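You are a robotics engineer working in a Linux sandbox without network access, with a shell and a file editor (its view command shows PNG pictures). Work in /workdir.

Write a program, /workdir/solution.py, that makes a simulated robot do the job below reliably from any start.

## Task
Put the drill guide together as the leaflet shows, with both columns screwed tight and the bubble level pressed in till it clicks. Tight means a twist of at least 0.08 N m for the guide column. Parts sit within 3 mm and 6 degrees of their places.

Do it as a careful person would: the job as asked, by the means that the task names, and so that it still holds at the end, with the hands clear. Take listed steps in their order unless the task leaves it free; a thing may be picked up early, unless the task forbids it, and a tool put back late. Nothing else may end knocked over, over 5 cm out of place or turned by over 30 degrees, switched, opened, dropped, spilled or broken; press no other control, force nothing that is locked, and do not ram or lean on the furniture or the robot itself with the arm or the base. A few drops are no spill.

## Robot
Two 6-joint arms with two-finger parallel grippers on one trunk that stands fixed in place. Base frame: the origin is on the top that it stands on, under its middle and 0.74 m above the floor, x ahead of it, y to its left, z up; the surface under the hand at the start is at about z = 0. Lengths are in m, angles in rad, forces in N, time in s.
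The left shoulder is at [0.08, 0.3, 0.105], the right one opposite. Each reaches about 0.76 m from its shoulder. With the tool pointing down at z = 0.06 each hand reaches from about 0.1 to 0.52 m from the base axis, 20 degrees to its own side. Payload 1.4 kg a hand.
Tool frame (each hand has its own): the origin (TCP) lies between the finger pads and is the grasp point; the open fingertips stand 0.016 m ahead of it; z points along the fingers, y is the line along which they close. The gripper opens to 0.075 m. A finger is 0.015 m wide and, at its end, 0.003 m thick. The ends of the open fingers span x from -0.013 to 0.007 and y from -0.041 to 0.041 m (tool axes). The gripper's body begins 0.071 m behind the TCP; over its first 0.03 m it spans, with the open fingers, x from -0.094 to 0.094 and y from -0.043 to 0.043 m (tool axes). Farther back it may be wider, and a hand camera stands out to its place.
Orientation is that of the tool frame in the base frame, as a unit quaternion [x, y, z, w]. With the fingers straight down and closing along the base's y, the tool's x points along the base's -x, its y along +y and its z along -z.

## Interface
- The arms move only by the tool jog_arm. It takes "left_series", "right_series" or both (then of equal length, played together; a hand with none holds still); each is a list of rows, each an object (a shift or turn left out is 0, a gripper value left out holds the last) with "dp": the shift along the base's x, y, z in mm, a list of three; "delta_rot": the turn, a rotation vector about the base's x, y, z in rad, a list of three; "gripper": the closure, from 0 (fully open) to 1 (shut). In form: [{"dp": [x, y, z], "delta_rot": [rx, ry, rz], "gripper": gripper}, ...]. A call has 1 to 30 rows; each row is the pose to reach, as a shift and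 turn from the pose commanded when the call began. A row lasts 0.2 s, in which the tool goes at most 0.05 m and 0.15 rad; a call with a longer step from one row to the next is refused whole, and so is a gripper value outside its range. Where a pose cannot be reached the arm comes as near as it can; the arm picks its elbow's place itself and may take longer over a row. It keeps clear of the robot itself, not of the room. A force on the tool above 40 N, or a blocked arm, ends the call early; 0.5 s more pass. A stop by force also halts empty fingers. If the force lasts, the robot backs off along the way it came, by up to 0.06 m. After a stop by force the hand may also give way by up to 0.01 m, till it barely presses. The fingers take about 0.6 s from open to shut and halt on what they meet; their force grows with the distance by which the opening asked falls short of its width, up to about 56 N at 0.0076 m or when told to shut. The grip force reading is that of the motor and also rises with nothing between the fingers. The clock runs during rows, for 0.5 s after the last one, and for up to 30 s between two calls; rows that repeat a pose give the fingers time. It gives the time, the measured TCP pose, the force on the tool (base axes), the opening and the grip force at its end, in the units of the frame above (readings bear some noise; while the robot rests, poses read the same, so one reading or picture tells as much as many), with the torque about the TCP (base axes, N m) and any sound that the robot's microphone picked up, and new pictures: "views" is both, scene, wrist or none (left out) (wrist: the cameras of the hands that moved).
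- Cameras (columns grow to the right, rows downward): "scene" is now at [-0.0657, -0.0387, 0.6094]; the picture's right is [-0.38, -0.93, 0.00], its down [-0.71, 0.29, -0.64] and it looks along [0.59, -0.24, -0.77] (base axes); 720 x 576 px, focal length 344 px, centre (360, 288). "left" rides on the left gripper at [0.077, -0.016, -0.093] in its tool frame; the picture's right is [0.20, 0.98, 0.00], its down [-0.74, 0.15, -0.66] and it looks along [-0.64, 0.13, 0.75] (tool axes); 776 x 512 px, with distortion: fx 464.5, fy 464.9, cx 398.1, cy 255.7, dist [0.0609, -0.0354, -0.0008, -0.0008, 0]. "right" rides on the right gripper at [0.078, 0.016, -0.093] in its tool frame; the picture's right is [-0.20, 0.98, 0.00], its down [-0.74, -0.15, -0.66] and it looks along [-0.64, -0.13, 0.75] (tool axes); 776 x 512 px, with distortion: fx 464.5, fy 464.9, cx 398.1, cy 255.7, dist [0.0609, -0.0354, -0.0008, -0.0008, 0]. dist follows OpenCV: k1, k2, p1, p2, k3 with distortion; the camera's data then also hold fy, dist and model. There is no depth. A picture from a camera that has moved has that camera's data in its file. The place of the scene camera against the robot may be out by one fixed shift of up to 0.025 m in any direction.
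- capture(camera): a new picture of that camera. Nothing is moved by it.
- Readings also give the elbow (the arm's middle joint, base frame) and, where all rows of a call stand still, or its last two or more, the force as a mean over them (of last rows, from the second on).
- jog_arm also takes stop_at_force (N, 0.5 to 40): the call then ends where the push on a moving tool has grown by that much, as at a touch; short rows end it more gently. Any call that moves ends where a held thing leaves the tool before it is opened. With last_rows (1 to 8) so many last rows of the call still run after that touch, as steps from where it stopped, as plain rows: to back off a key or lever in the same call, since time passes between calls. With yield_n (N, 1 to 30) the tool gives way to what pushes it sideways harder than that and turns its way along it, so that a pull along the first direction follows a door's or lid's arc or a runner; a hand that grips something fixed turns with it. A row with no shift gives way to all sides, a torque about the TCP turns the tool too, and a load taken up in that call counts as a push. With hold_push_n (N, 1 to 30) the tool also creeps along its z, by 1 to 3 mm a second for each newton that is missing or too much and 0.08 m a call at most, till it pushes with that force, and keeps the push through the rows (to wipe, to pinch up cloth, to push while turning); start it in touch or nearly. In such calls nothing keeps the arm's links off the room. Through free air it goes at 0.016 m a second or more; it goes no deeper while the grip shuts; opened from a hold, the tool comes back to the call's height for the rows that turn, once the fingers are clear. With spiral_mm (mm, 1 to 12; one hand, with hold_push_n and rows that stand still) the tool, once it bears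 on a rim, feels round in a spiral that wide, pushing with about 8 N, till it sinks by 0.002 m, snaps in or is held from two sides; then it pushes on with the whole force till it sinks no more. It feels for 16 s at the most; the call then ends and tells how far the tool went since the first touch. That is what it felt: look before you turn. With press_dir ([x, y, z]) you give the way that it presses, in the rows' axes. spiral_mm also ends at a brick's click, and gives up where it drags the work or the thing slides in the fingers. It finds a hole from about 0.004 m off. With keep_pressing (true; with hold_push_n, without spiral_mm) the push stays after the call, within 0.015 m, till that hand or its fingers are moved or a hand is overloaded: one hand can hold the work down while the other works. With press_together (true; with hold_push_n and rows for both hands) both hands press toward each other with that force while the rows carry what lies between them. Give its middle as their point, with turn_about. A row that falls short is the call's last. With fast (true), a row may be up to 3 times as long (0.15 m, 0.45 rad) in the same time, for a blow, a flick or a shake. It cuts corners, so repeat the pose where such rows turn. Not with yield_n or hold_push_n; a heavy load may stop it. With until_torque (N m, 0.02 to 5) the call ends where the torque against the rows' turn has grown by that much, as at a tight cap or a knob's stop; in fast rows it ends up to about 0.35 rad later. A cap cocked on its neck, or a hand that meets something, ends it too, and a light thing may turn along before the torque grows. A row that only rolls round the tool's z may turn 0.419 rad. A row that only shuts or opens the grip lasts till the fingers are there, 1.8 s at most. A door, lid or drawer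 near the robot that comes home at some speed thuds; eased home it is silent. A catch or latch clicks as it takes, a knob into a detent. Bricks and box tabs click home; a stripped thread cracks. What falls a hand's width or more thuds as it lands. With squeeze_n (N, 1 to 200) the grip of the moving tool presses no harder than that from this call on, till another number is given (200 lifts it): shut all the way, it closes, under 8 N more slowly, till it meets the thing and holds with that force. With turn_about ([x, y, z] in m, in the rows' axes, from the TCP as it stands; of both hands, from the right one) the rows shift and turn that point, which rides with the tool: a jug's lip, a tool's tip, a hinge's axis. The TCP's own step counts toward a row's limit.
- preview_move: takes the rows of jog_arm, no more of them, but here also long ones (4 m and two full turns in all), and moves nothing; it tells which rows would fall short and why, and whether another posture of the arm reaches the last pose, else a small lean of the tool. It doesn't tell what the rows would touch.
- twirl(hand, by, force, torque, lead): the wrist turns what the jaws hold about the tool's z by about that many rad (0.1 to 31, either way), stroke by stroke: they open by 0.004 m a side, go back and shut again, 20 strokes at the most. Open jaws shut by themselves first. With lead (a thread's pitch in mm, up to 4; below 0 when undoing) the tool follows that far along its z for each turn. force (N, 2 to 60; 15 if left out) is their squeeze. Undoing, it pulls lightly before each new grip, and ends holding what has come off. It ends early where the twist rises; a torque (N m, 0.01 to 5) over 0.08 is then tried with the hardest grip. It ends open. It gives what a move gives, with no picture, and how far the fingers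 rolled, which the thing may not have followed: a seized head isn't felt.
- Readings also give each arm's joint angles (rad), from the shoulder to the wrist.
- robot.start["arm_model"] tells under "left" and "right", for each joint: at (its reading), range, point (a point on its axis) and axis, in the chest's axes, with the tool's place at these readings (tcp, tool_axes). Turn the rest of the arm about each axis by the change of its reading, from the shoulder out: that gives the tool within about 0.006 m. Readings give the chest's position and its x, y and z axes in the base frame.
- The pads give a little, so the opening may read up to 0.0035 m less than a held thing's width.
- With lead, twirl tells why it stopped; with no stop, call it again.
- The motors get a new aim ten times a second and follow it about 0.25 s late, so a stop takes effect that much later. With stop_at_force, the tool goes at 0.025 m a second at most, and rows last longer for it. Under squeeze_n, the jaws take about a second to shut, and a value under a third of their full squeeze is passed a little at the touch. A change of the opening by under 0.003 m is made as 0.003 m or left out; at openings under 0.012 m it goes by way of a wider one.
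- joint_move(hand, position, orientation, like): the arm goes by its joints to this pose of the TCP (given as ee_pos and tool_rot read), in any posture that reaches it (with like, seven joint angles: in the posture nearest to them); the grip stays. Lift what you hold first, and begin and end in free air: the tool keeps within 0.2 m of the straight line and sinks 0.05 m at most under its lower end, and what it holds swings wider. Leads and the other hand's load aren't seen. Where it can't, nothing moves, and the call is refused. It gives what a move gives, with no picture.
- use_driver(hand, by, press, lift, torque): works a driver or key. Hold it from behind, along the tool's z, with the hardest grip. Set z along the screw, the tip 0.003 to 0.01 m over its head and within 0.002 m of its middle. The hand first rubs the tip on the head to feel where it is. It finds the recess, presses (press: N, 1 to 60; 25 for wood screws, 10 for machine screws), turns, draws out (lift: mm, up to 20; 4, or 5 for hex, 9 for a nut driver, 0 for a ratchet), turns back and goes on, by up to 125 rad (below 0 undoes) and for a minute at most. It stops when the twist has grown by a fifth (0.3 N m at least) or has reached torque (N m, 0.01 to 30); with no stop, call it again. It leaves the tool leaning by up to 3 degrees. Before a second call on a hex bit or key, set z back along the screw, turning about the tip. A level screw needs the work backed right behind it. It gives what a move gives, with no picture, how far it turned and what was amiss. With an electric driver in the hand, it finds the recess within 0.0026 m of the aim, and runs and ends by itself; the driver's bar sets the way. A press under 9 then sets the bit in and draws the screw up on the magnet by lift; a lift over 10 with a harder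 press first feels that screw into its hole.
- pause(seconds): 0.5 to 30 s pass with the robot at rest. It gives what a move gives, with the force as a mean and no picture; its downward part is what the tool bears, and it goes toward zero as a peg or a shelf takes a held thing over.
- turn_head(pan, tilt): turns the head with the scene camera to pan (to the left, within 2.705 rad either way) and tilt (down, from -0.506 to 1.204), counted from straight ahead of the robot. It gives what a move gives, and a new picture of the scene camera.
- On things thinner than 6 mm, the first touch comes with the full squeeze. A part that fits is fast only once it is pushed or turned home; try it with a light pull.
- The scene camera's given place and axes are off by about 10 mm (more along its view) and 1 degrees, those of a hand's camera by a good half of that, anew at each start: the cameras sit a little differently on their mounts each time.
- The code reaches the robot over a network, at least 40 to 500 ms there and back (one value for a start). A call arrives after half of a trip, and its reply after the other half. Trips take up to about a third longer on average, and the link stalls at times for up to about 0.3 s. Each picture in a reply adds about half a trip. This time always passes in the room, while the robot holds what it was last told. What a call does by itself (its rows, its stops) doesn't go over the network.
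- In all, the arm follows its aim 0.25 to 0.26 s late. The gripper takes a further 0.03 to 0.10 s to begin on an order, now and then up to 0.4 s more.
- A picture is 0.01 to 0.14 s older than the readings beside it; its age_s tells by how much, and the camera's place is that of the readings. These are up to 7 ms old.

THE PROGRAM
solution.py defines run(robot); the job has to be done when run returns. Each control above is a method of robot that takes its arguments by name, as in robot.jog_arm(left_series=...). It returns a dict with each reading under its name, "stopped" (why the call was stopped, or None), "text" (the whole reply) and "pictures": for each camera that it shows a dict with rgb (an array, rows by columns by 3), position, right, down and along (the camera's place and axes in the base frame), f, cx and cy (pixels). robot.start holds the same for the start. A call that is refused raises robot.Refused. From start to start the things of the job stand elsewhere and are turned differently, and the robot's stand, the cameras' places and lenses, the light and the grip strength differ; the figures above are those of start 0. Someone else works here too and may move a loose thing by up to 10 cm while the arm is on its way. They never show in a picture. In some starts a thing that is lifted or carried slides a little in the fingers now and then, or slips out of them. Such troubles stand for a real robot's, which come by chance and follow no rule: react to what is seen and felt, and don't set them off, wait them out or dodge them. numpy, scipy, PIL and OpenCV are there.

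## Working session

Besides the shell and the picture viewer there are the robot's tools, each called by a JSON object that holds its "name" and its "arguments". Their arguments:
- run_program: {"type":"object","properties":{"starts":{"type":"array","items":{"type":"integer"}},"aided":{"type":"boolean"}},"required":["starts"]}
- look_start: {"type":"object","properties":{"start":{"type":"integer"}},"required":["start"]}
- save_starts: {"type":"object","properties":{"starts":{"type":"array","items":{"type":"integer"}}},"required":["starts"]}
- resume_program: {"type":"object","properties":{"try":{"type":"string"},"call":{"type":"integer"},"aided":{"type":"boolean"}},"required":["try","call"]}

Start 0 reads:
time_s: 0.0
left_ee_pos: [0.3986, 0.2978, 0.1233]
left_tool_rot: [-0.001, 1.0, -0.002, 0.002]
left_wrist_force: [0.1, -0.1, 0.6]
left_moment: [0.01, 0.0, -0.01]
left_width: 0.0749
left_finger_force: 0.1
left_joint angles: [0.003, 0.431, 0.0, 1.304, 1.403, 1.567, 0.005]
left_elbow: [0.1899, 0.2989, 0.3451]
right_ee_pos: [0.3991, -0.2979, 0.1311]
right_tool_rot: [0.001, 1.0, 0.002, 0.002]
right_wrist_force: [-0.5, 0.2, -0.4]
right_moment: [0.01, 0.0, 0.0]
right_width: 0.0749
right_finger_force: 0.0
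right_joint angles: [0.003, 0.435, 0.0, 1.269, 1.433, 1.567, 0.005]
right_elbow: [0.1909, -0.299, 0.3441]
chest position: [0.0001, 0.0, 0.105]
chest axes: [[1.0, 0.0, 0.0], [0.0, 1.0, 0.0], [0.0, 0.0, 1.0]]
head pan, tilt: [-0.389, 0.881]
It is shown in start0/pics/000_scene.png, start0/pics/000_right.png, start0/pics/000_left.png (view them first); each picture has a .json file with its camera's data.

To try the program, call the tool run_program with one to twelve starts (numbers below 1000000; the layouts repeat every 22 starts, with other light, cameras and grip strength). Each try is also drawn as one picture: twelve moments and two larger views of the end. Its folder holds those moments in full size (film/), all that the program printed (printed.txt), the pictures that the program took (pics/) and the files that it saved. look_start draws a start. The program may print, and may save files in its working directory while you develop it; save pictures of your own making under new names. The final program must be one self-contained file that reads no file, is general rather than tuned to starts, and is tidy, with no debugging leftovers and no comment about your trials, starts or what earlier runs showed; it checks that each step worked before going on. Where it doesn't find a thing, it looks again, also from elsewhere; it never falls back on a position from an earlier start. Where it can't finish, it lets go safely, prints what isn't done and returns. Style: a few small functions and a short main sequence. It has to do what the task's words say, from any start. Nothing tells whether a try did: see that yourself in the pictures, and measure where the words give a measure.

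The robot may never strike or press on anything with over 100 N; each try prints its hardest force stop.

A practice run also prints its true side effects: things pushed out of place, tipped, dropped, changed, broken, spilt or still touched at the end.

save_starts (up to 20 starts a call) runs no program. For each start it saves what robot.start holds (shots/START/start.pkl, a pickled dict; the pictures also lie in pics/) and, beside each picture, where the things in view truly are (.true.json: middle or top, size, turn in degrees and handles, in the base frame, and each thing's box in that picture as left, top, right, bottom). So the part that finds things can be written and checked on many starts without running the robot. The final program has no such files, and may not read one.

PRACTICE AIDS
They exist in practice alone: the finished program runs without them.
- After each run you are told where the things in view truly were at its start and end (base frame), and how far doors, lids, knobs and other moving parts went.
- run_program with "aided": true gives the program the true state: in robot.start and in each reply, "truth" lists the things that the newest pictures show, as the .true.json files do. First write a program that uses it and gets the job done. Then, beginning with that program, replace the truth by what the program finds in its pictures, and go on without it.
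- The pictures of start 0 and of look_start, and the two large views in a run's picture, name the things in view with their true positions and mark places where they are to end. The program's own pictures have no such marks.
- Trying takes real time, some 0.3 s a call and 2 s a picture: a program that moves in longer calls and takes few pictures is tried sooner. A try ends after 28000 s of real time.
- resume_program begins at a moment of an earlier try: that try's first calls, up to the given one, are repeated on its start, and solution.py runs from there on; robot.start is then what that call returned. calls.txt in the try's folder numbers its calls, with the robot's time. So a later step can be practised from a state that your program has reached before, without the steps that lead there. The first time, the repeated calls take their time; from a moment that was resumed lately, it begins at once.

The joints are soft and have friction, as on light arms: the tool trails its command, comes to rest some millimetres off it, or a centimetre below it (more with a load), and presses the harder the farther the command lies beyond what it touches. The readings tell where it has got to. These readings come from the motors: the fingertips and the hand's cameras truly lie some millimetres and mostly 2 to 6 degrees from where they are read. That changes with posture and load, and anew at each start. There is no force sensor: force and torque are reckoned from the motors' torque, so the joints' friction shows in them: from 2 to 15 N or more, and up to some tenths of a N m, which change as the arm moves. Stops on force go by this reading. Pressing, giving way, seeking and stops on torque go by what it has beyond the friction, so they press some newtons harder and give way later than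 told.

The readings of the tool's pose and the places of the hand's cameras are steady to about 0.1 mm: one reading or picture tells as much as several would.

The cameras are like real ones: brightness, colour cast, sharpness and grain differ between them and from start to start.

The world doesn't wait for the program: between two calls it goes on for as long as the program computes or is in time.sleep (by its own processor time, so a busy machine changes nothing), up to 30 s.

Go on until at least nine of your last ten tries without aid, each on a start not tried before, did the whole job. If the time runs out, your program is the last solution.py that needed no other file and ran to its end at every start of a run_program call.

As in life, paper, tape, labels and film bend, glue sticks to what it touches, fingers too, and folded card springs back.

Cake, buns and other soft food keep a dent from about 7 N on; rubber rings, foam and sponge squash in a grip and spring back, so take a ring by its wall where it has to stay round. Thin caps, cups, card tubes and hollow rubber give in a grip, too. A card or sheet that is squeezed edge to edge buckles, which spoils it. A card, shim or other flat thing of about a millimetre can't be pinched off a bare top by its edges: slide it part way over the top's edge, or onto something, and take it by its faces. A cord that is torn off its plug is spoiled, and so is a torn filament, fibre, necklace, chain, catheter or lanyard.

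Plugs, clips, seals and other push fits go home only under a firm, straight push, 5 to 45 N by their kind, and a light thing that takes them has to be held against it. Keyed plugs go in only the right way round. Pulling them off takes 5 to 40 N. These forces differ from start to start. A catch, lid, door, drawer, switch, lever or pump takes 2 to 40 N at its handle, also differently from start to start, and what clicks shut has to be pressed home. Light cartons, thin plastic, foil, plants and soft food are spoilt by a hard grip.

```bash
cd /workdir; ls -laR . | head -50; cat start0/pics/*.json; nproc; free -g; python3 -c "import cv2, scipy, numpy; print(cv2.__version__, scipy.__version__, numpy.__version__)"; pip list 2>/dev/null
```

```text
.:
total 16
drwxr-xr-x  4 agent agent 4096 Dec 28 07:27 .
drwxr-xr-x 22 root  root  4096 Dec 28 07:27 ..
drwxr-xr-x  2 agent agent 4096 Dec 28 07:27 pics
drwxr-xr-x  3 agent agent 4096 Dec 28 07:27 start0

./pics:
total 8
drwxr-xr-x 2 agent agent 4096 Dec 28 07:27 .
drwxr-xr-x 4 agent agent 4096 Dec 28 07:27 ..

./start0:
total 12
drwxr-xr-x 3 agent agent 4096 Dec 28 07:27 .
drwxr-xr-x 4 agent agent 4096 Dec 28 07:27 ..
drwxr-xr-x 2 agent agent 4096 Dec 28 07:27 pics

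./start0/pics:
total 1484
drwxr-xr-x 2 agent agent   4096 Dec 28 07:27 .
drwxr-xr-x 3 agent agent   4096 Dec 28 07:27 ..
-rw-r--r-- 1 agent agent    276 Jan  1  1970 000_left.json
-rw-r--r-- 1 agent agent 384129 Jan  1  1970 000_left.png
-rw-r--r-- 1 agent agent    276 Jan  1  1970 000_right.json
-rw-r--r-- 1 agent agent 516288 Jan  1  1970 000_right.png
-rw-r--r-- 1 agent agent    199 Jan  1  1970 000_scene.json
-rw-r--r-- 1 agent agent 593548 Jan  1  1970 000_scene.png
{"position": [0.3206, 0.281, 0.2163], "right": [-0.2047, 0.9788, -0.0027], "down": [0.7366, 0.1559, 0.658], "along": [0.6446, 0.1327, -0.753], "f": 464.5, "cx": 398.1, "cy": 255.7, "fy": 464.9, "dist": [0.0609, -0.0354, -0.0008, -0.0008, 0], "model": "radial", "age_s": 0.102}{"position": [0.3218, -0.2819, 0.2247], "right": [0.2043, 0.9789, 0.0049], "down": [0.7356, -0.1568, 0.659], "along": [0.646, -0.131, -0.752], "f": 464.5, "cx": 398.1, "cy": 255.7, "fy": 464.9, "dist": [0.0609, -0.0354, -0.0008, -0.0008, 0], "model": "radial", "age_s": 0.107}{"position": [-0.0657, -0.0387, 0.6094], "right": [-0.3794, -0.9252, 0.0], "down": [-0.7143, 0.2929, -0.6356], "along": [0.588, -0.2412, -0.772], "f": 343.9, "cx": 360.0, "cy": 288.0, "age_s": 0.126}2
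               total        used        free      shared  buff/cache   available
Mem:               3           0           3           0           0           3
Swap:              0           0           0
4.12.0 1.16.1 2.3.5
```

View /workdir/start0/pics/000_scene.png

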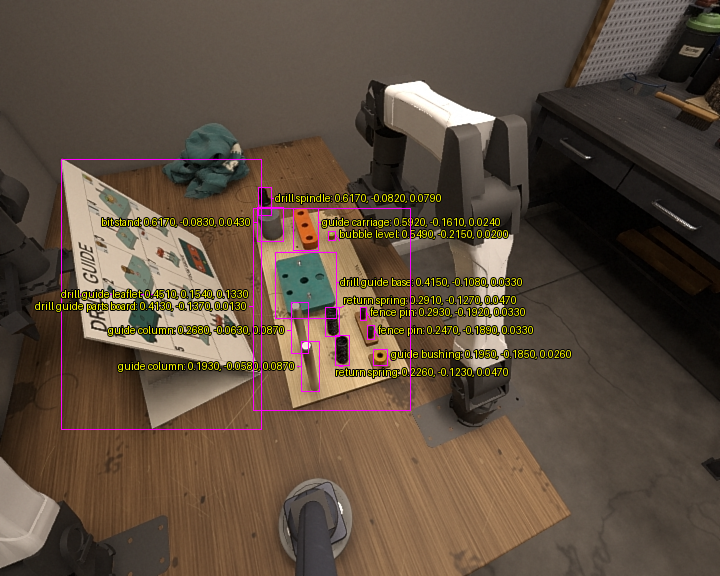

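View /workdir/start0/pics/000_right.png

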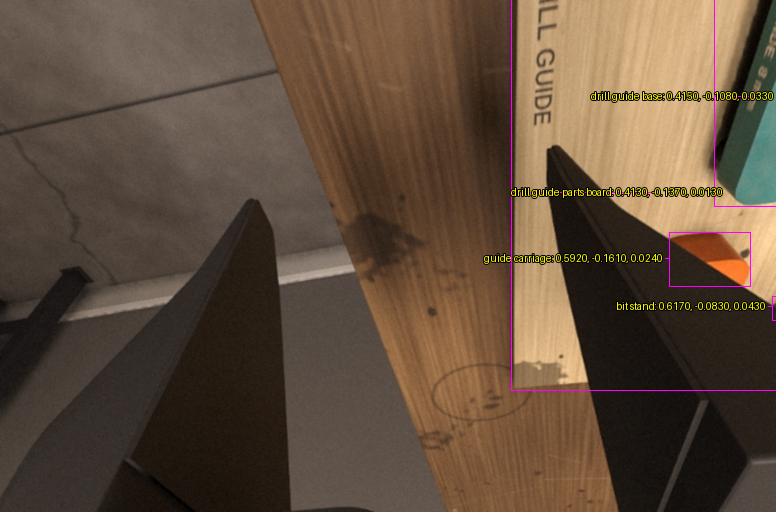

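View /workdir/start0/pics/000_left.png

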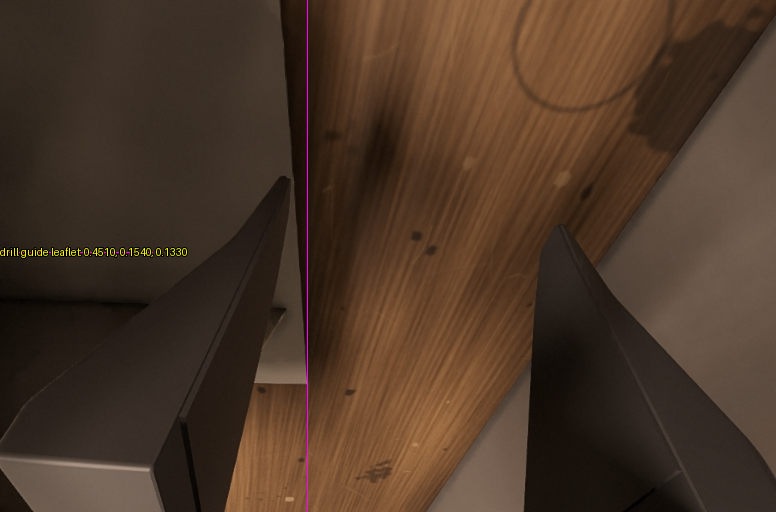

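{"name": "save_starts", "arguments": {"starts": [0,1,2,3,4,5,6,7,8,9,10,11,12,13,14,15,16,17,18,19]}}

```text
shots/0: start.pkl, pics/000_scene.true.json, pics/000_right.true.json, pics/000_left.true.json
shots/1: start.pkl, pics/000_scene.true.json, pics/000_right.true.json, pics/000_left.true.json
shots/2: start.pkl, pics/000_scene.true.json, pics/000_right.true.json, pics/000_left.true.json
shots/3: start.pkl, pics/000_scene.true.json, pics/000_right.true.json, pics/000_left.true.json
shots/4: start.pkl, pics/000_scene.true.json, pics/000_right.true.json, pics/000_left.true.json
shots/5: start.pkl, pics/000_scene.true.json, pics/000_right.true.json, pics/000_left.true.json
shots/6: start.pkl, pics/000_scene.true.json, pics/000_right.true.json, pics/000_left.true.json
shots/7: start.pkl, pics/000_scene.true.json, pics/000_right.true.json, pics/000_left.true.json
shots/8: start.pkl, pics/000_scene.true.json, pics/000_right.true.json, pics/000_left.true.json
shots/9: start.pkl, pics/000_scene.true.json, pics/000_right.true.json, pics/000_left.true.json
shots/10: start.pkl, pics/000_scene.true.json, pics/000_right.true.json, pics/000_left.true.json
shots/11: start.pkl, pics/000_scene.true.json, pics/000_right.true.json, pics/000_left.true.json
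shots/12: start.pkl, pics/000_scene.true.json, pics/000_right.true.json, pics/000_left.true.json
shots/13: start.pkl, pics/000_scene.true.json, pics/000_right.true.json, pics/000_left.true.json
shots/14: start.pkl, pics/000_scene.true.json, pics/000_right.true.json, pics/000_left.true.json
shots/15: start.pkl, pics/000_scene.true.json, pics/000_right.true.json, pics/000_left.true.json
shots/16: start.pkl, pics/000_scene.true.json, pics/000_right.true.json, pics/000_left.true.json
shots/17: start.pkl, pics/000_scene.true.json, pics/000_right.true.json, pics/000_left.true.json
shots/18: start.pkl, pics/000_scene.true.json, pics/000_right.true.json, pics/000_left.true.json
shots/19: start.pkl, pics/000_scene.true.json, pics/000_right.true.json, pics/000_left.true.json
```

```bash
cd /workdir; ls -R shots/0; cat shots/0/pics/000_scene.true.json; python3 -c "
import pickle
d=pickle.load(open('shots/0/start.pkl','rb'))
for k,v in d.items():
    if k=='pictures':
        for c,p in v.items():
            print(c,{a:(b if a!='rgb' else b.shape) for a,b in p.items()})
    else: print(k,':',v)
"
```

```text
shots/0:
pics
start.pkl

shots/0/pics:
000_left.json
000_left.png
000_left.true.json
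000_right.json
000_right.png
000_right.true.json
000_scene.json
000_scene.png
000_scene.true.json
{"time_s": 0.0, "things": [{"name": "drill guide base", "centre": [0.415, -0.108, 0.033], "size": [0.15, 0.1, 0.042], "yaw": -4.0, "tilt": 0, "foot_top_z": [0.012, 0.054], "box": [275, 252, 336, 318]}, {"name": "guide bushing", "centre": [0.195, -0.185, 0.026], "size": [0.025, 0.025, 0.027], "yaw": -4.0, "tilt": 0, "foot_top_z": [0.012, 0.039], "box": [373, 349, 387, 365]}, {"name": "fence pin", "centre": [0.247, -0.189, 0.033], "size": [0.012, 0.012, 0.042], "yaw": -4.0, "tilt": 0, "foot_top_z": [0.012, 0.054], "box": [367, 325, 374, 339]}, {"name": "fence pin", "centre": [0.293, -0.192, 0.033], "size": [0.012, 0.012, 0.042], "yaw": -4.0, "tilt": 0, "foot_top_z": [0.012, 0.054], "box": [360, 307, 366, 320]}, {"name": "return spring", "centre": [0.226, -0.123, 0.047], "size": [0.023, 0.023, 0.07], "yaw": -4.0, "tilt": 0, "foot_top_z": [0.012, 0.082], "box": [335, 335, 349, 365]}, {"name": "return spring", "centre": [0.291, -0.127, 0.047], "size": [0.023, 0.023, 0.07], "yaw": -4.0, "tilt": 0, "foot_top_z": [0.012, 0.082], "box": [325, 307, 339, 336]}, {"name": "guide carriage", "centre": [0.592, -0.161, 0.024], "size": [0.132, 0.038, 0.024], "yaw": -4.0, "tilt": 0, "foot_top_z": [0.012, 0.036], "box": [293, 208, 318, 250]}, {"name": "drill spindle", "centre": [0.617, -0.082, 0.079], "size": [0.028, 0.028, 0.126], "yaw": -4.0, "tilt": 1, "foot_top_z": [0.016, 0.142], "box": [258, 187, 271, 215]}, {"name": "bubble level", "centre": [0.549, -0.215, 0.02], "size": [0.018, 0.018, 0.015], "yaw": -4.0, "tilt": 0, "foot_top_z": [0.012, 0.027], "box": [328, 231, 335, 240]}, {"name": "guide column", "centre": [0.193, -0.058, 0.087], "size": [0.016, 0.016, 0.15], "yaw": -4.0, "tilt": 0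, "foot_top_z": [0.012, 0.162], "box": [301, 341, 319, 391]}, {"name": "guide column", "centre": [0.268, -0.063, 0.087], "size": [0.016, 0.016, 0.15], "yaw": -4.0, "tilt": 0, "foot_top_z": [0.012, 0.162], "box": [291, 302, 308, 353]}, {"name": "drill guide leaflet", "centre": [0.451, 0.154, 0.133], "size": [0.42, 0.193, 0.265], "yaw": 9.0, "tilt": 0, "foot_top_z": [0.0, 0.265], "box": [61, 159, 261, 429]}, {"name": "drill guide parts board", "centre": [0.413, -0.137, 0.013], "size": [0.5, 0.22, 0.026], "yaw": -4.0, "tilt": 0, "foot_top_z": [0.0, 0.026], "box": [253, 208, 410, 410]}, {"name": "bit stand", "centre": [0.617, -0.083, 0.043], "size": [0.052, 0.052, 0.062], "yaw": -4.0, "tilt": 0, "foot_top_z": [0.012, 0.074], "box": [257, 207, 283, 241]}]}stopped : None
text : time_s: 0.0
left_ee_pos: [0.3986, 0.2978, 0.1233]
left_tool_rot: [-0.001, 1.0, -0.002, 0.002]
left_wrist_force: [0.1, -0.1, 0.6]
left_moment: [0.01, 0.0, -0.01]
left_width: 0.0749
left_finger_force: 0.1
left_joint angles: [0.003, 0.431, 0.0, 1.304, 1.403, 1.567, 0.005]
left_elbow: [0.1899, 0.2989, 0.3451]
right_ee_pos: [0.3991, -0.2979, 0.1311]
right_tool_rot: [0.001, 1.0, 0.002, 0.002]
right_wrist_force: [-0.5, 0.2, -0.4]
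right_moment: [0.01, 0.0, 0.0]
right_width: 0.0749
right_finger_force: 0.0
right_joint angles: [0.003, 0.435, 0.0, 1.269, 1.433, 1.567, 0.005]
right_elbow: [0.1909, -0.299, 0.3441]
chest position: [0.0001, 0.0, 0.105]
chest axes: [[1.0, 0.0, 0.0], [0.0, 1.0, 0.0], [0.0, 0.0, 1.0]]
head pan, tilt: [-0.389, 0.881]
time_s : 0.0
left_ee_pos : [0.3986, 0.2978, 0.1233]
left_tool_rot : [-0.001, 1.0, -0.002, 0.002]
left_wrist_force : [0.1, -0.1, 0.6]
left_moment : [0.01, 0.0, -0.01]
left_width : 0.0749
left_finger_force : 0.1
left_joint angles : [0.003, 0.431, 0.0, 1.304, 1.403, 1.567, 0.005]
left_elbow : [0.1899, 0.2989, 0.3451]
right_ee_pos : [0.3991, -0.2979, 0.1311]
right_tool_rot : [0.001, 1.0, 0.002, 0.002]
right_wrist_force : [-0.5, 0.2, -0.4]
right_moment : [0.01, 0.0, 0.0]
right_width : 0.0749
right_finger_force : 0.0
right_joint angles : [0.003, 0.435, 0.0, 1.269, 1.433, 1.567, 0.005]
right_elbow : [0.1909, -0.299, 0.3441]
chest position : [0.0001, 0.0, 0.105]
chest axes : [[1.0, 0.0, 0.0], [0.0, 1.0, 0.0], [0.0, 0.0, 1.0]]
head pan, tilt : [-0.389, 0.881]
scene {'position': array([-0.0657, -0.0387,  0.6094]), 'right': array([-0.3794, -0.9252,  0.    ]), 'down': array([-0.7143,  0.2929, -0.6356]), 'along': array([ 0.588 , -0.2412, -0.772 ]), 'f': 343.9, 'cx': 360.0, 'cy': 288.0, 'age_s': 0.126, 'rgb': (576, 720, 3)}
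right {'position': array([ 0.3218, -0.2819,  0.2247]), 'right': array([0.2043, 0.9789, 0.0049]), 'down': array([ 0.7356, -0.1568,  0.659 ]), 'along': array([ 0.646, -0.131, -0.752]), 'f': 464.5, 'cx': 398.1, 'cy': 255.7, 'fy': 464.9, 'dist': array([ 0.0609, -0.0354, -0.0008, -0.0008,  0.    ]), 'model': 'radial', 'age_s': 0.107, 'rgb': (512, 776, 3)}
left {'position': array([0.3206, 0.281 , 0.2163]), 'right': array([-0.2047,  0.9788, -0.0027]), 'down': array([0.7366, 0.1559, 0.658 ]), 'along': array([ 0.6446,  0.1327, -0.753 ]), 'f': 464.5, 'cx': 398.1, 'cy': 255.7, 'fy': 464.9, 'dist': array([ 0.0609, -0.0354, -0.0008, -0.0008,  0.    ]), 'model': 'radial', 'age_s': 0.102, 'rgb': (512, 776, 3)}
arm_model : {'left': {'at': [0.00401, 0.43162, 0.0, 1.30428, 1.40307, 1.56731, 0.00593], 'range': [[-2.58309, 3.01942], [-1.53589, 2.05949], [0.0, 0.0], [0.03491, 3.05433], [-1.53589, 1.53589], [0.03491, 3.10669], [-2.05949, 2.05949]], 'point': [[0.06, 0.3, -0.0409], [0.08, 0.2999, 0.0], [0.08, 0.2999, 0.0], [0.1904, 0.2995, 0.2398], [0.442, 0.2985, 0.2588], [0.4817, 0.2983, 0.1849], [0.4423, 0.2984, 0.1495]], 'axis': [[0.0, 0.0, -1.0], [0.004, 1.0, 0.0], [0.0, 0.0, 0.0], [0.004, 1.0, 0.0], [0.004, 1.0, 0.0], [1.0, -0.004, 0.0028], [-0.0027, 0.0034, 1.0]], 'slides': [False, False, False, False, False, False, False], 'tcp': [0.3986, 0.2978, 0.0184], 'tool_axes': [[-1.0, -0.0021, -0.0027], [-0.002, 1.0, -0.0034], [0.0027, -0.0034, -1.0]]}, 'right': {'at': [0.00419, 0.43511, 0.0, 1.26903, 1.43309, 1.568, 0.00524], 'range': [[-2.58309, 3.01942], [-1.53589, 2.05949], [0.0, 0.0], [0.03491, 3.05433], [-1.53589, 1.53589], [0.03491, 3.10669], [-2.05949, 2.05949]], 'point': [[0.06, -0.3, -0.0409], [0.08, -0.2999, 0.0], [0.08, -0.2999, 0.0], [0.1913, -0.2994, 0.2394], [0.4421, -0.2984, 0.2663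], [0.4819, -0.2982, 0.1925], [0.4426, -0.2983, 0.157]], 'axis': [[0.0, 0.0, 1.0], [-0.0042, 1.0, 0.0], [0.0, 0.0, 0.0], [-0.0042, 1.0, 0.0], [-0.0042, 1.0, 0.0], [-1.0, -0.0042, -0.0043], [0.0043, 0.0028, -1.0]], 'slides': [False, False, False, False, False, False, False], 'tcp': [0.3991, -0.2979, 0.0258], 'tool_axes': [[-1.0, 0.001, -0.0043], [0.001, 1.0, 0.0028], [0.0043, 0.0028, -1.0]]}}
```

{"name": "save_starts", "arguments": {"starts": [20,21,22,23]}}

```text
shots/20: start.pkl, pics/000_scene.true.json, pics/000_right.true.json, pics/000_left.true.json
shots/21: start.pkl, pics/000_scene.true.json, pics/000_right.true.json, pics/000_left.true.json
shots/22: start.pkl, pics/000_scene.true.json, pics/000_right.true.json, pics/000_left.true.json
shots/23: start.pkl, pics/000_scene.true.json, pics/000_right.true.json, pics/000_left.true.json
```

```bash
cd /workdir; mkdir -p dev; cat > dev/mont.py <<'E'
import cv2,numpy as np,sys
def mont(ims,cols,scale=1.0):
    h=max(i.shape[0] for i in ims); w=max(i.shape[1] for i in ims)
    rows=(len(ims)+cols-1)//cols
    M=np.zeros((rows*h,cols*w,3),np.uint8)
    for k,i in enumerate(ims):
        r,c=divmod(k,cols); M[r*h:r*h+i.shape[0],c*w:c*w+i.shape[1]]=i
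    if scale!=1: M=cv2.resize(M,None,fx=scale,fy=scale,interpolation=cv2.INTER_AREA if scale<1 else cv2.INTER_CUBIC)
    return M
if __name__=='__main__':
    out=sys.argv[1]; cols=int(sys.argv[2]); sc=float(sys.argv[3])
    ims=[]
    for f in sys.argv[4:]:
        i=cv2.imread(f); cv2.putText(i,f[-28:],(5,20),0,0.6,(0,255,255),2); ims.append(i)
    cv2.imwrite(out,mont(ims,cols,sc))
E
python3 dev/mont.py dev/m1.png 3 0.8 $(for i in 0 1 2 3 4 5 6 7 8; do echo shots/$i/pics/000_scene.png; done)
python3 - <<'E'
import json,pickle
for s in range(24):
    t=json.load(open(f'/workdir/shots/{s}/pics/000_scene.true.json'))['things']
    d=pickle.load(open(f'/workdir/shots/{s}/start.pkl','rb'))
    print(s,d['head pan, tilt'],d['left_ee_pos'],d['right_ee_pos'],d['pictures']['scene']['position'],d['pictures']['scene']['f'])
    print('   ',' | '.join(f"{x['name'].split()[-1]} {x['centre'][0]:.3f},{x['centre'][1]:.3f} {x['yaw']:.0f}" for x in t))
E
```

```text
0 [-0.389, 0.881] [0.3986, 0.2978, 0.1233] [0.3991, -0.2979, 0.1311] [-0.0657 -0.0387  0.6094] 343.9
    base 0.415,-0.108 -4 | bushing 0.195,-0.185 -4 | pin 0.247,-0.189 -4 | pin 0.293,-0.192 -4 | spring 0.226,-0.123 -4 | spring 0.291,-0.127 -4 | carriage 0.592,-0.161 -4 | spindle 0.617,-0.082 -4 | level 0.549,-0.215 -4 | column 0.193,-0.058 -4 | column 0.268,-0.063 -4 | leaflet 0.451,0.154 9 | board 0.413,-0.137 -4 | stand 0.617,-0.083 -4
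1 [-0.286, 0.866] [0.398, 0.2975, 0.1346] [0.3988, -0.298, 0.1309] [-0.0609 -0.0292  0.6111] 313.1
    base 0.405,-0.108 -2 | bushing 0.187,-0.192 -2 | pin 0.239,-0.194 -2 | pin 0.285,-0.195 -2 | spring 0.216,-0.129 -2 | spring 0.281,-0.131 -2 | carriage 0.583,-0.157 -2 | spindle 0.606,-0.077 -2 | level 0.541,-0.211 -2 | column 0.181,-0.065 -2 | column 0.256,-0.067 -2 | leaflet 0.484,0.152 -1 | board 0.404,-0.138 -2 | stand 0.606,-0.077 -2Traceback (most recent call last):
  File "<stdin>", line 5, in <module>
KeyError: 'head pan, tilt'
```

View /workdir/dev/m1.png

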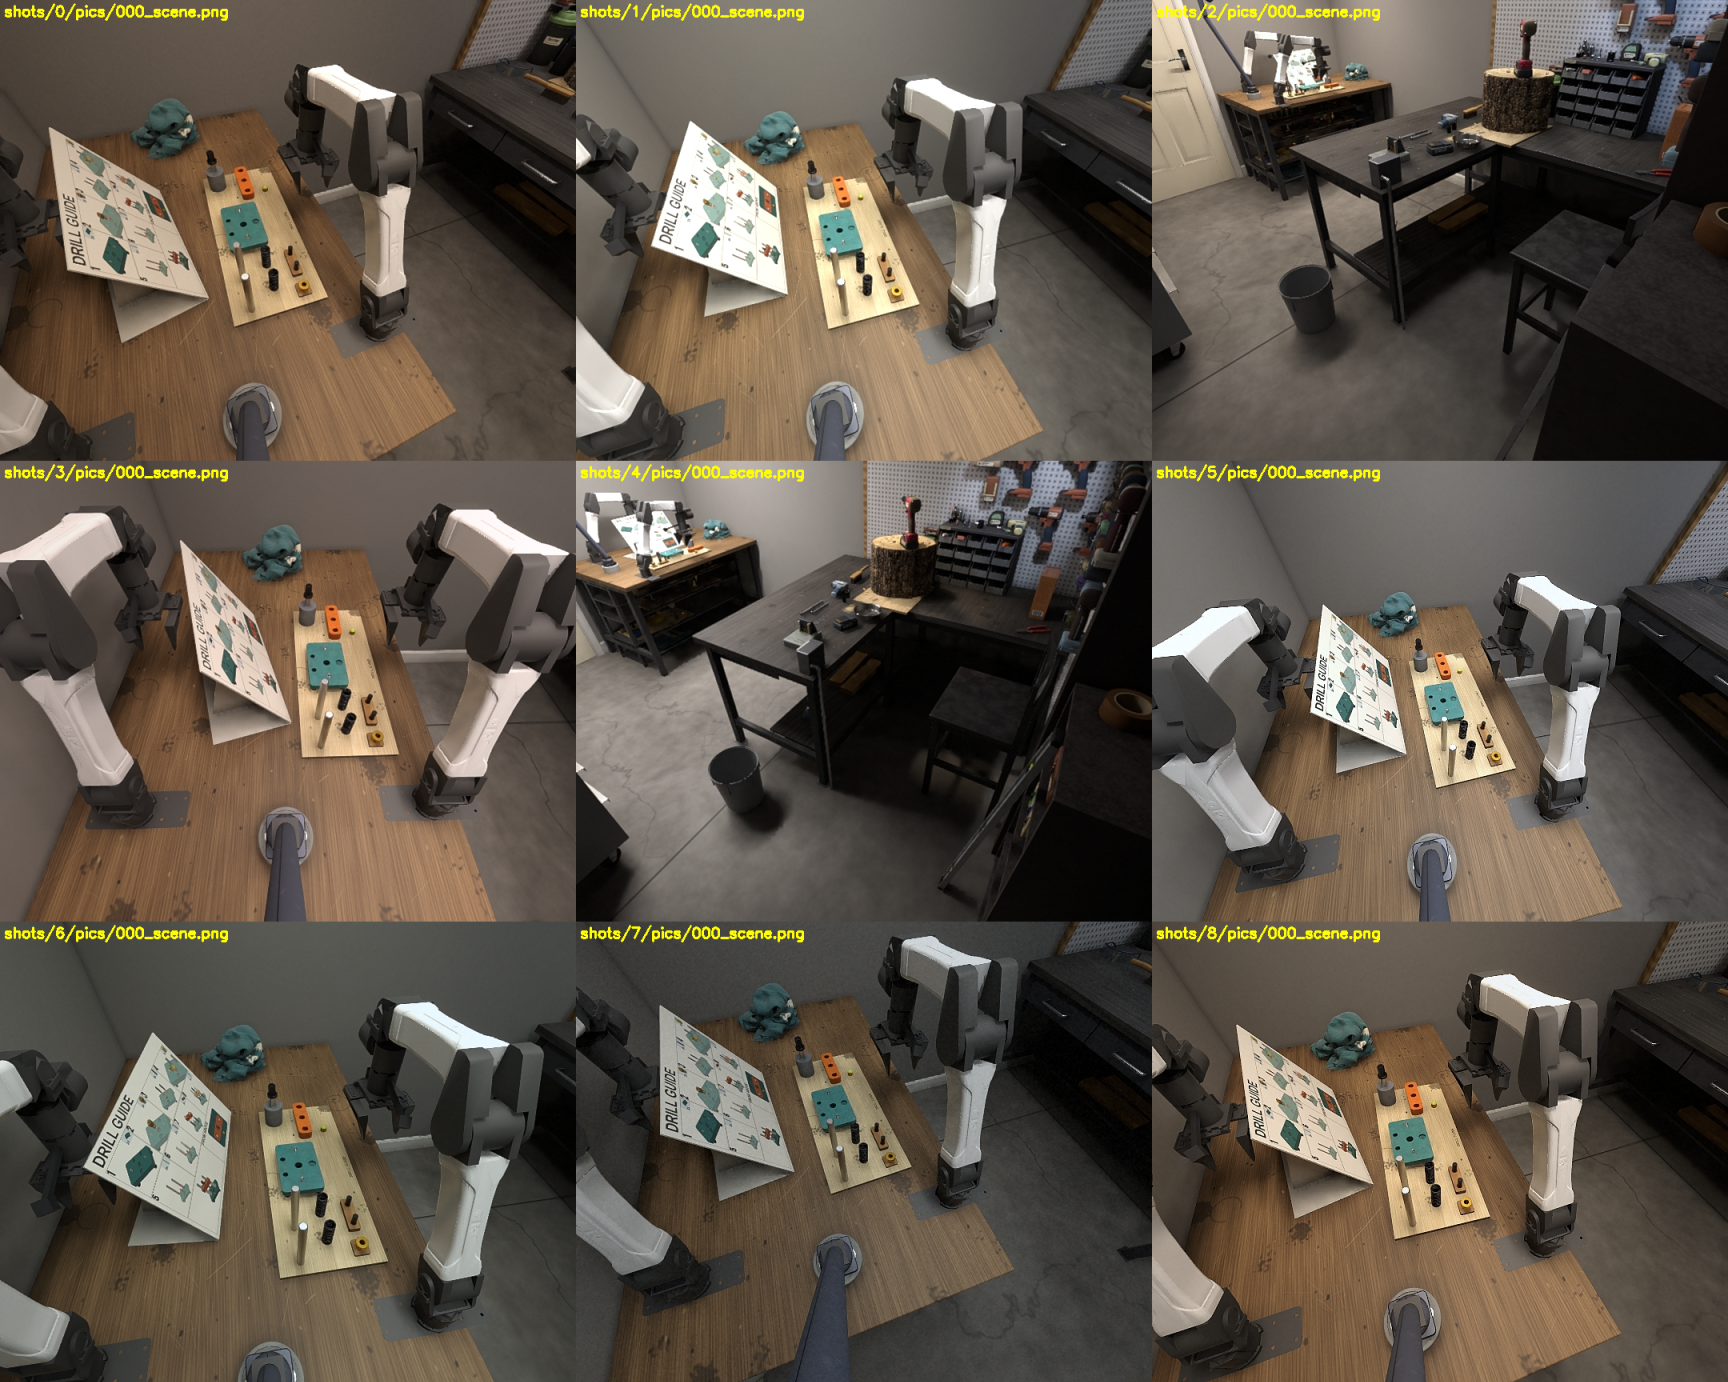

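```bash
cd /workdir; python3 - <<'E'
import json,pickle,glob
for s in range(24):
    d=pickle.load(open(f'/workdir/shots/{s}/start.pkl','rb'))
    T={}
    for c in ['scene','right','left']:
        for x in json.load(open(f'/workdir/shots/{s}/pics/000_{c}.true.json'))['things']:
            T[(x['name'],tuple(x['centre']))]=x
    t=list(T.values())
    print(s,d.get('head pan, tilt'),d['left_ee_pos'],d['right_ee_pos'],d['pictures']['scene']['position'],d['pictures']['scene']['f'],d['pictures']['right']['f'],d['pictures']['right']['rgb'].shape, d['arm_model']['right']['point'][0])
    print('   ',' | '.join(f"{x['name'].split()[-1]} {x['centre'][0]:.3f},{x['centre'][1]:.3f} {x['yaw']:.0f}" for x in t))
E
python3 dev/mont.py dev/m1.png 4 0.6 $(for i in 9 10 11 12 13 14 15 16 17 18 19 20 21 22 23; do echo shots/$i/pics/000_scene.png; done)
```

```text
0 [-0.389, 0.881] [0.3986, 0.2978, 0.1233] [0.3991, -0.2979, 0.1311] [-0.0657 -0.0387  0.6094] 343.9 464.5 (512, 776, 3) [0.06, -0.3, -0.0409]
    base 0.415,-0.108 -4 | bushing 0.195,-0.185 -4 | pin 0.247,-0.189 -4 | pin 0.293,-0.192 -4 | spring 0.226,-0.123 -4 | spring 0.291,-0.127 -4 | carriage 0.592,-0.161 -4 | spindle 0.617,-0.082 -4 | level 0.549,-0.215 -4 | column 0.193,-0.058 -4 | column 0.268,-0.063 -4 | leaflet 0.451,0.154 9 | board 0.413,-0.137 -4 | stand 0.617,-0.083 -4
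1 [-0.286, 0.866] [0.398, 0.2975, 0.1346] [0.3988, -0.298, 0.1309] [-0.0609 -0.0292  0.6111] 313.1 464.5 (512, 776, 3) [0.06, -0.3, -0.0409]
    base 0.405,-0.108 -2 | bushing 0.187,-0.192 -2 | pin 0.239,-0.194 -2 | pin 0.285,-0.195 -2 | spring 0.216,-0.129 -2 | spring 0.281,-0.131 -2 | carriage 0.583,-0.157 -2 | spindle 0.606,-0.077 -2 | level 0.541,-0.211 -2 | column 0.181,-0.065 -2 | column 0.256,-0.067 -2 | leaflet 0.484,0.152 -1 | board 0.404,-0.138 -2 | stand 0.606,-0.077 -2
2 None [0.3982, 0.2979, 0.1319] [0.3981, -0.2981, 0.1309] [-1.0611 -3.0103  0.6636] 441.5 464.5 (512, 776, 3) [0.06, -0.3, -0.0409]
    base 0.405,-0.112 0 | spring 0.217,-0.140 0 | spring 0.282,-0.140 0 | carriage 0.585,-0.153 0 | column 0.254,-0.077 0 | leaflet 0.505,0.168 18 | board 0.405,-0.142 0 | stand 0.604,-0.073 0 | shell 0.466,0.121 0 | board 0.466,0.091 0 | carrier 0.631,0.186 0
3 [-0.024, 0.965] [0.3988, 0.2978, 0.1314] [0.3982, -0.298, 0.131] [-0.0654 -0.0023  0.6013] 329.1 464.5 (512, 776, 3) [0.06, -0.3, -0.0409]
    base 0.409,-0.118 0 | bushing 0.195,-0.212 0 | pin 0.247,-0.211 0 | pin 0.293,-0.211 0 | spring 0.221,-0.147 0 | spring 0.286,-0.147 0 | carriage 0.589,-0.159 0 | spindle 0.609,-0.079 0 | level 0.550,-0.216 0 | column 0.184,-0.085 0 | column 0.259,-0.084 0 | leaflet 0.425,0.130 16 | board 0.409,-0.148 0 | stand 0.609,-0.079 0
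4 None [0.3982, 0.2973, 0.1318] [0.3979, -0.2977, 0.1308] [-1.2399 -2.7825  0.9085] 443.7 464.5 (512, 776, 3) [0.06, -0.3, -0.0409]
    base 0.403,-0.122 -1 | spring 0.279,-0.146 -1 | carriage 0.582,-0.168 -1 | level 0.540,-0.223 -1 | column 0.179,-0.081 -1 | leaflet 0.442,0.156 4 | board 0.402,-0.152 -1 | stand 0.604,-0.089 -1 | board 0.466,0.091 0
5 [-0.183, 0.845] [0.3971, 0.298, 0.1319] [0.3996, -0.298, 0.1306] [-0.0567 -0.0192  0.6132] 284.9 464.5 (512, 776, 3) [0.06, -0.3, -0.0409]
    base 0.404,-0.102 3 | bushing 0.194,-0.204 3 | pin 0.246,-0.202 3 | pin 0.292,-0.199 3 | spring 0.218,-0.139 3 | spring 0.283,-0.136 3 | carriage 0.586,-0.134 3 | spindle 0.602,-0.053 3 | level 0.549,-0.192 3 | column 0.178,-0.078 3 | column 0.253,-0.074 3 | leaflet 0.459,0.148 5 | board 0.406,-0.132 3 | stand 0.602,-0.054 3
6 [-0.178, 0.846] [0.3066, 0.2981, 0.1359] [0.3985, -0.2979, 0.1376] [-0.0567 -0.0187  0.6131] 365.9 464.5 (512, 776, 3) [0.06, -0.3, -0.0409]
    base 0.406,-0.114 0 | bushing 0.191,-0.206 0 | pin 0.243,-0.206 0 | pin 0.289,-0.206 0 | spring 0.218,-0.142 0 | spring 0.283,-0.142 0 | carriage 0.586,-0.156 0 | spindle 0.606,-0.075 0 | level 0.546,-0.212 0 | column 0.181,-0.079 0 | column 0.256,-0.079 0 | board 0.406,-0.144 0 | leaflet 0.475,0.163 -5 | stand 0.606,-0.076 0
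7 [-0.318, 1.035] [0.3979, 0.2988, 0.1347] [0.3981, -0.298, 0.1306] [-0.0765 -0.0274  0.5949] 302.4 464.5 (512, 776, 3) [0.06, -0.3, -0.0409]
    base 0.406,-0.095 2 | bushing 0.194,-0.192 2 | pin 0.246,-0.191 2 | pin 0.292,-0.190 2 | spring 0.219,-0.128 2 | spring 0.284,-0.126 2 | carriage 0.587,-0.132 2 | spindle 0.605,-0.051 2 | level 0.549,-0.189 2 | column 0.181,-0.066 2 | column 0.255,-0.064 2 | leaflet 0.446,0.172 6 | board 0.407,-0.125 2 | stand 0.605,-0.051 2
8 [-0.323, 0.908] [0.3992, 0.2975, 0.1214] [0.3988, -0.2979, 0.1307] [-0.0654 -0.0317  0.6069] 340.3 464.5 (512, 776, 3) [0.06, -0.3, -0.0409]
    base 0.404,-0.096 -4 | bushing 0.183,-0.172 -4 | pin 0.235,-0.176 -4 | pin 0.281,-0.179 -4 | spring 0.215,-0.110 -4 | spring 0.280,-0.115 -4 | carriage 0.581,-0.151 -4 | spindle 0.607,-0.072 -4 | level 0.537,-0.204 -4 | column 0.183,-0.045 -4 | column 0.257,-0.050 -4 | leaflet 0.508,0.154 10 | board 0.402,-0.126 -4 | stand 0.607,-0.073 -4
9 [-0.337, 0.922] [0.3991, 0.2977, 0.1232] [0.3983, -0.2978, 0.1309] [-0.0669 -0.0326  0.6055] 272.2 464.5 (512, 776, 3) [0.06, -0.3, -0.0409]
    base 0.405,-0.109 -1 | bushing 0.188,-0.196 -1 | pin 0.240,-0.197 -1 | pin 0.286,-0.198 -1 | spring 0.216,-0.133 -1 | spring 0.281,-0.134 -1 | carriage 0.584,-0.155 -1 | spindle 0.605,-0.074 -1 | level 0.543,-0.210 -1 | column 0.181,-0.069 -1 | column 0.256,-0.071 -1 | leaflet 0.491,0.137 4 | board 0.404,-0.139 -1 | stand 0.606,-0.075 -1
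10 None [0.3987, 0.2977, 0.1313] [0.398, -0.2979, 0.1308] [-1.3802 -2.8521  0.3756] 434.7 464.5 (512, 776, 3) [0.06, -0.3, -0.0409]
    base 0.416,-0.114 -3 | spring 0.292,-0.136 -3 | carriage 0.594,-0.164 -3 | board 0.415,-0.144 -3 | leaflet 0.484,0.119 1 | stand 0.618,-0.085 -3 | shell 0.466,0.121 0 | board 0.466,0.091 0 | carrier 0.631,0.186 0
11 [-0.223, 0.878] [0.3073, 0.2982, 0.1289] [0.3984, -0.2976, 0.1293] [-0.0603 -0.0226  0.6098] 356.0 464.5 (512, 776, 3) [0.06, -0.3, -0.0409]
    base 0.401,-0.097 3 | bushing 0.191,-0.200 3 | pin 0.243,-0.197 3 | pin 0.289,-0.195 3 | spring 0.215,-0.135 3 | spring 0.280,-0.131 3 | carriage 0.583,-0.130 3 | spindle 0.599,-0.048 3 | level 0.546,-0.188 3 | column 0.175,-0.074 3 | column 0.250,-0.070 3 | leaflet 0.417,0.161 -5 | board 0.403,-0.127 3 | stand 0.599,-0.049 3
12 [-0.461, 0.901] [0.4003, 0.2976, 0.109] [0.3977, -0.298, 0.131] [-0.0701 -0.0446  0.6076] 280.7 464.5 (512, 776, 3) [0.06, -0.3, -0.0409]
    base 0.405,-0.116 -1 | bushing 0.188,-0.203 -1 | pin 0.240,-0.204 -1 | pin 0.286,-0.205 -1 | spring 0.216,-0.139 -1 | spring 0.281,-0.141 -1 | carriage 0.584,-0.163 -1 | spindle 0.606,-0.083 -1 | level 0.543,-0.218 -1 | column 0.181,-0.075 -1 | column 0.256,-0.077 -1 | board 0.404,-0.146 -1 | leaflet 0.503,0.130 5 | stand 0.606,-0.083 -1
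13 [0.11, 0.761] [0.3977, 0.2976, 0.1273] [0.3996, -0.2981, 0.1301] [-0.0491  0.0122  0.6224] 283.1 464.5 (512, 776, 3) [0.06, -0.3, -0.0409]
    base 0.411,-0.103 -1 | bushing 0.195,-0.193 -1 | pin 0.247,-0.193 -1 | pin 0.293,-0.194 -1 | spring 0.223,-0.129 -1 | spring 0.288,-0.130 -1 | carriage 0.591,-0.147 -1 | spindle 0.611,-0.066 -1 | level 0.550,-0.202 -1 | column 0.186,-0.066 -1 | column 0.261,-0.066 -1 | leaflet 0.472,0.121 -2 | board 0.411,-0.133 -1 | stand 0.612,-0.067 -1
14 [-0.197, 0.895] [0.3987, 0.2978, 0.1315] [0.399, -0.2983, 0.1308] [-0.0611 -0.0198  0.6081] 352.8 464.5 (512, 776, 3) [0.06, -0.3, -0.0409]
    base 0.404,-0.110 3 | bushing 0.195,-0.215 3 | pin 0.247,-0.212 3 | pin 0.292,-0.209 3 | spring 0.218,-0.149 3 | spring 0.283,-0.145 3 | carriage 0.586,-0.142 3 | spindle 0.602,-0.060 3 | level 0.549,-0.200 3 | column 0.177,-0.088 3 | column 0.252,-0.084 3 | leaflet 0.428,0.162 16 | board 0.406,-0.140 3 | stand 0.602,-0.061 3
15 [-0.469, 0.881] [0.3068, 0.2981, 0.1283] [0.399, -0.2975, 0.1283] [-0.069  -0.0462  0.6095] 368.3 464.5 (512, 776, 3) [0.06, -0.3, -0.0409]
    base 0.403,-0.115 0 | bushing 0.187,-0.206 0 | pin 0.239,-0.206 0 | pin 0.285,-0.206 0 | spring 0.215,-0.142 0 | spring 0.280,-0.142 0 | carriage 0.582,-0.158 0 | spindle 0.603,-0.077 0 | level 0.542,-0.213 0 | column 0.178,-0.079 0 | column 0.253,-0.079 0 | leaflet 0.423,0.176 -3 | board 0.403,-0.145 0 | stand 0.603,-0.078 0
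16 [-0.457, 0.906] [0.4003, 0.2978, 0.1166] [0.3996, -0.2983, 0.1306] [-0.0703 -0.0442  0.6071] 346.0 464.5 (512, 776, 3) [0.06, -0.3, -0.0409]
    base 0.403,-0.115 -1 | bushing 0.187,-0.205 -1 | pin 0.239,-0.206 -1 | pin 0.285,-0.206 -1 | spring 0.215,-0.141 -1 | spring 0.280,-0.142 -1 | carriage 0.583,-0.159 -1 | spindle 0.603,-0.079 -1 | level 0.542,-0.215 -1 | column 0.179,-0.078 -1 | column 0.254,-0.079 -1 | leaflet 0.434,0.166 4 | board 0.403,-0.145 -1 | stand 0.604,-0.080 -1
17 [-0.391, 1.025] [0.3989, 0.2978, 0.1312] [0.3986, -0.2978, 0.1308] [-0.0778 -0.0339  0.5958] 289.5 464.5 (512, 776, 3) [0.06, -0.3, -0.0409]
    base 0.400,-0.105 0 | bushing 0.185,-0.197 0 | pin 0.237,-0.197 0 | pin 0.283,-0.197 0 | spring 0.212,-0.133 0 | spring 0.277,-0.133 0 | carriage 0.580,-0.147 0 | spindle 0.600,-0.066 0 | level 0.540,-0.203 0 | column 0.175,-0.070 0 | column 0.250,-0.070 0 | leaflet 0.479,0.143 -7 | board 0.400,-0.135 0 | stand 0.600,-0.067 0
18 [-0.253, 0.841] [0.3067, 0.298, 0.1237] [0.3989, -0.2977, 0.1244] [-0.058  -0.0264  0.6137] 306.6 464.5 (512, 776, 3) [0.06, -0.3, -0.0409]
    base 0.406,-0.109 3 | bushing 0.197,-0.214 3 | pin 0.249,-0.211 3 | pin 0.295,-0.208 3 | spring 0.220,-0.148 3 | spring 0.285,-0.144 3 | carriage 0.588,-0.140 3 | spindle 0.603,-0.059 3 | level 0.552,-0.199 3 | column 0.179,-0.088 3 | column 0.254,-0.083 3 | board 0.408,-0.139 3 | leaflet 0.438,0.162 -6 | stand 0.603,-0.059 3
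19 [-0.047, 0.909] [0.3983, 0.2986, 0.1316] [0.3978, -0.2985, 0.1307] [-0.0605 -0.0048  0.6067] 346.0 464.5 (512, 776, 3) [0.06, -0.3, -0.0409]
    base 0.406,-0.089 -4 | bushing 0.184,-0.164 -4 | pin 0.236,-0.168 -4 | pin 0.282,-0.172 -4 | spring 0.216,-0.102 -4 | spring 0.281,-0.107 -4 | carriage 0.582,-0.145 -4 | spindle 0.608,-0.066 -4 | level 0.538,-0.197 -4 | column 0.184,-0.037 -4 | column 0.259,-0.042 -4 | leaflet 0.400,0.167 10 | board 0.403,-0.119 -4 | stand 0.608,-0.067 -4
20 [-0.403, 0.967] [0.3962, 0.2978, 0.1319] [0.3982, -0.2978, 0.1307] [-0.0731 -0.037   0.601 ] 323.9 464.5 (512, 776, 3) [0.06, -0.3, -0.0409]
    base 0.408,-0.093 -2 | bushing 0.190,-0.176 -2 | pin 0.242,-0.178 -2 | pin 0.288,-0.180 -2 | spring 0.219,-0.113 -2 | spring 0.284,-0.116 -2 | carriage 0.586,-0.143 -2 | spindle 0.610,-0.063 -2 | level 0.544,-0.197 -2 | column 0.185,-0.049 -2 | column 0.260,-0.052 -2 | leaflet 0.495,0.158 12 | board 0.407,-0.123 -2 | stand 0.610,-0.064 -2
21 [0.089, 0.784] [0.3982, 0.2981, 0.1291] [0.4001, -0.2978, 0.1304] [-0.0506  0.0098  0.6199] 311.0 464.5 (512, 776, 3) [0.06, -0.3, -0.0409]
    base 0.407,-0.090 -3 | bushing 0.188,-0.172 -3 | pin 0.240,-0.174 -3 | pin 0.286,-0.176 -3 | spring 0.218,-0.109 -3 | spring 0.283,-0.112 -3 | carriage 0.585,-0.140 -3 | spindle 0.609,-0.060 -3 | level 0.542,-0.194 -3 | column 0.184,-0.045 -3 | column 0.259,-0.048 -3 | leaflet 0.410,0.164 7 | board 0.406,-0.120 -3 | stand 0.608,-0.061 -3
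22 [-0.066, 0.794] [0.3986, 0.2977, 0.1234] [0.3992, -0.2978, 0.1309] [-0.0512 -0.0072  0.6187] 350.8 464.5 (512, 776, 3) [0.06, -0.3, -0.0409]
    base 0.415,-0.108 -4 | bushing 0.195,-0.185 -4 | pin 0.247,-0.189 -4 | pin 0.293,-0.192 -4 | spring 0.226,-0.123 -4 | spring 0.291,-0.127 -4 | carriage 0.592,-0.161 -4 | spindle 0.617,-0.082 -4 | level 0.549,-0.215 -4 | column 0.193,-0.058 -4 | column 0.268,-0.063 -4 | leaflet 0.451,0.154 9 | board 0.413,-0.137 -4 | stand 0.617,-0.083 -4
23 [-0.503, 0.953] [0.3981, 0.2977, 0.1346] [0.3987, -0.2981, 0.1308] [-0.0761 -0.0462  0.6025] 280.6 464.5 (512, 776, 3) [0.06, -0.3, -0.0409]
    base 0.405,-0.108 -2 | bushing 0.187,-0.192 -2 | pin 0.239,-0.194 -2 | pin 0.285,-0.195 -2 | spring 0.216,-0.129 -2 | spring 0.281,-0.131 -2 | carriage 0.583,-0.157 -2 | spindle 0.606,-0.077 -2 | level 0.541,-0.211 -2 | column 0.181,-0.065 -2 | column 0.256,-0.067 -2 | leaflet 0.484,0.152 -1 | board 0.404,-0.138 -2 | stand 0.606,-0.077 -2
```

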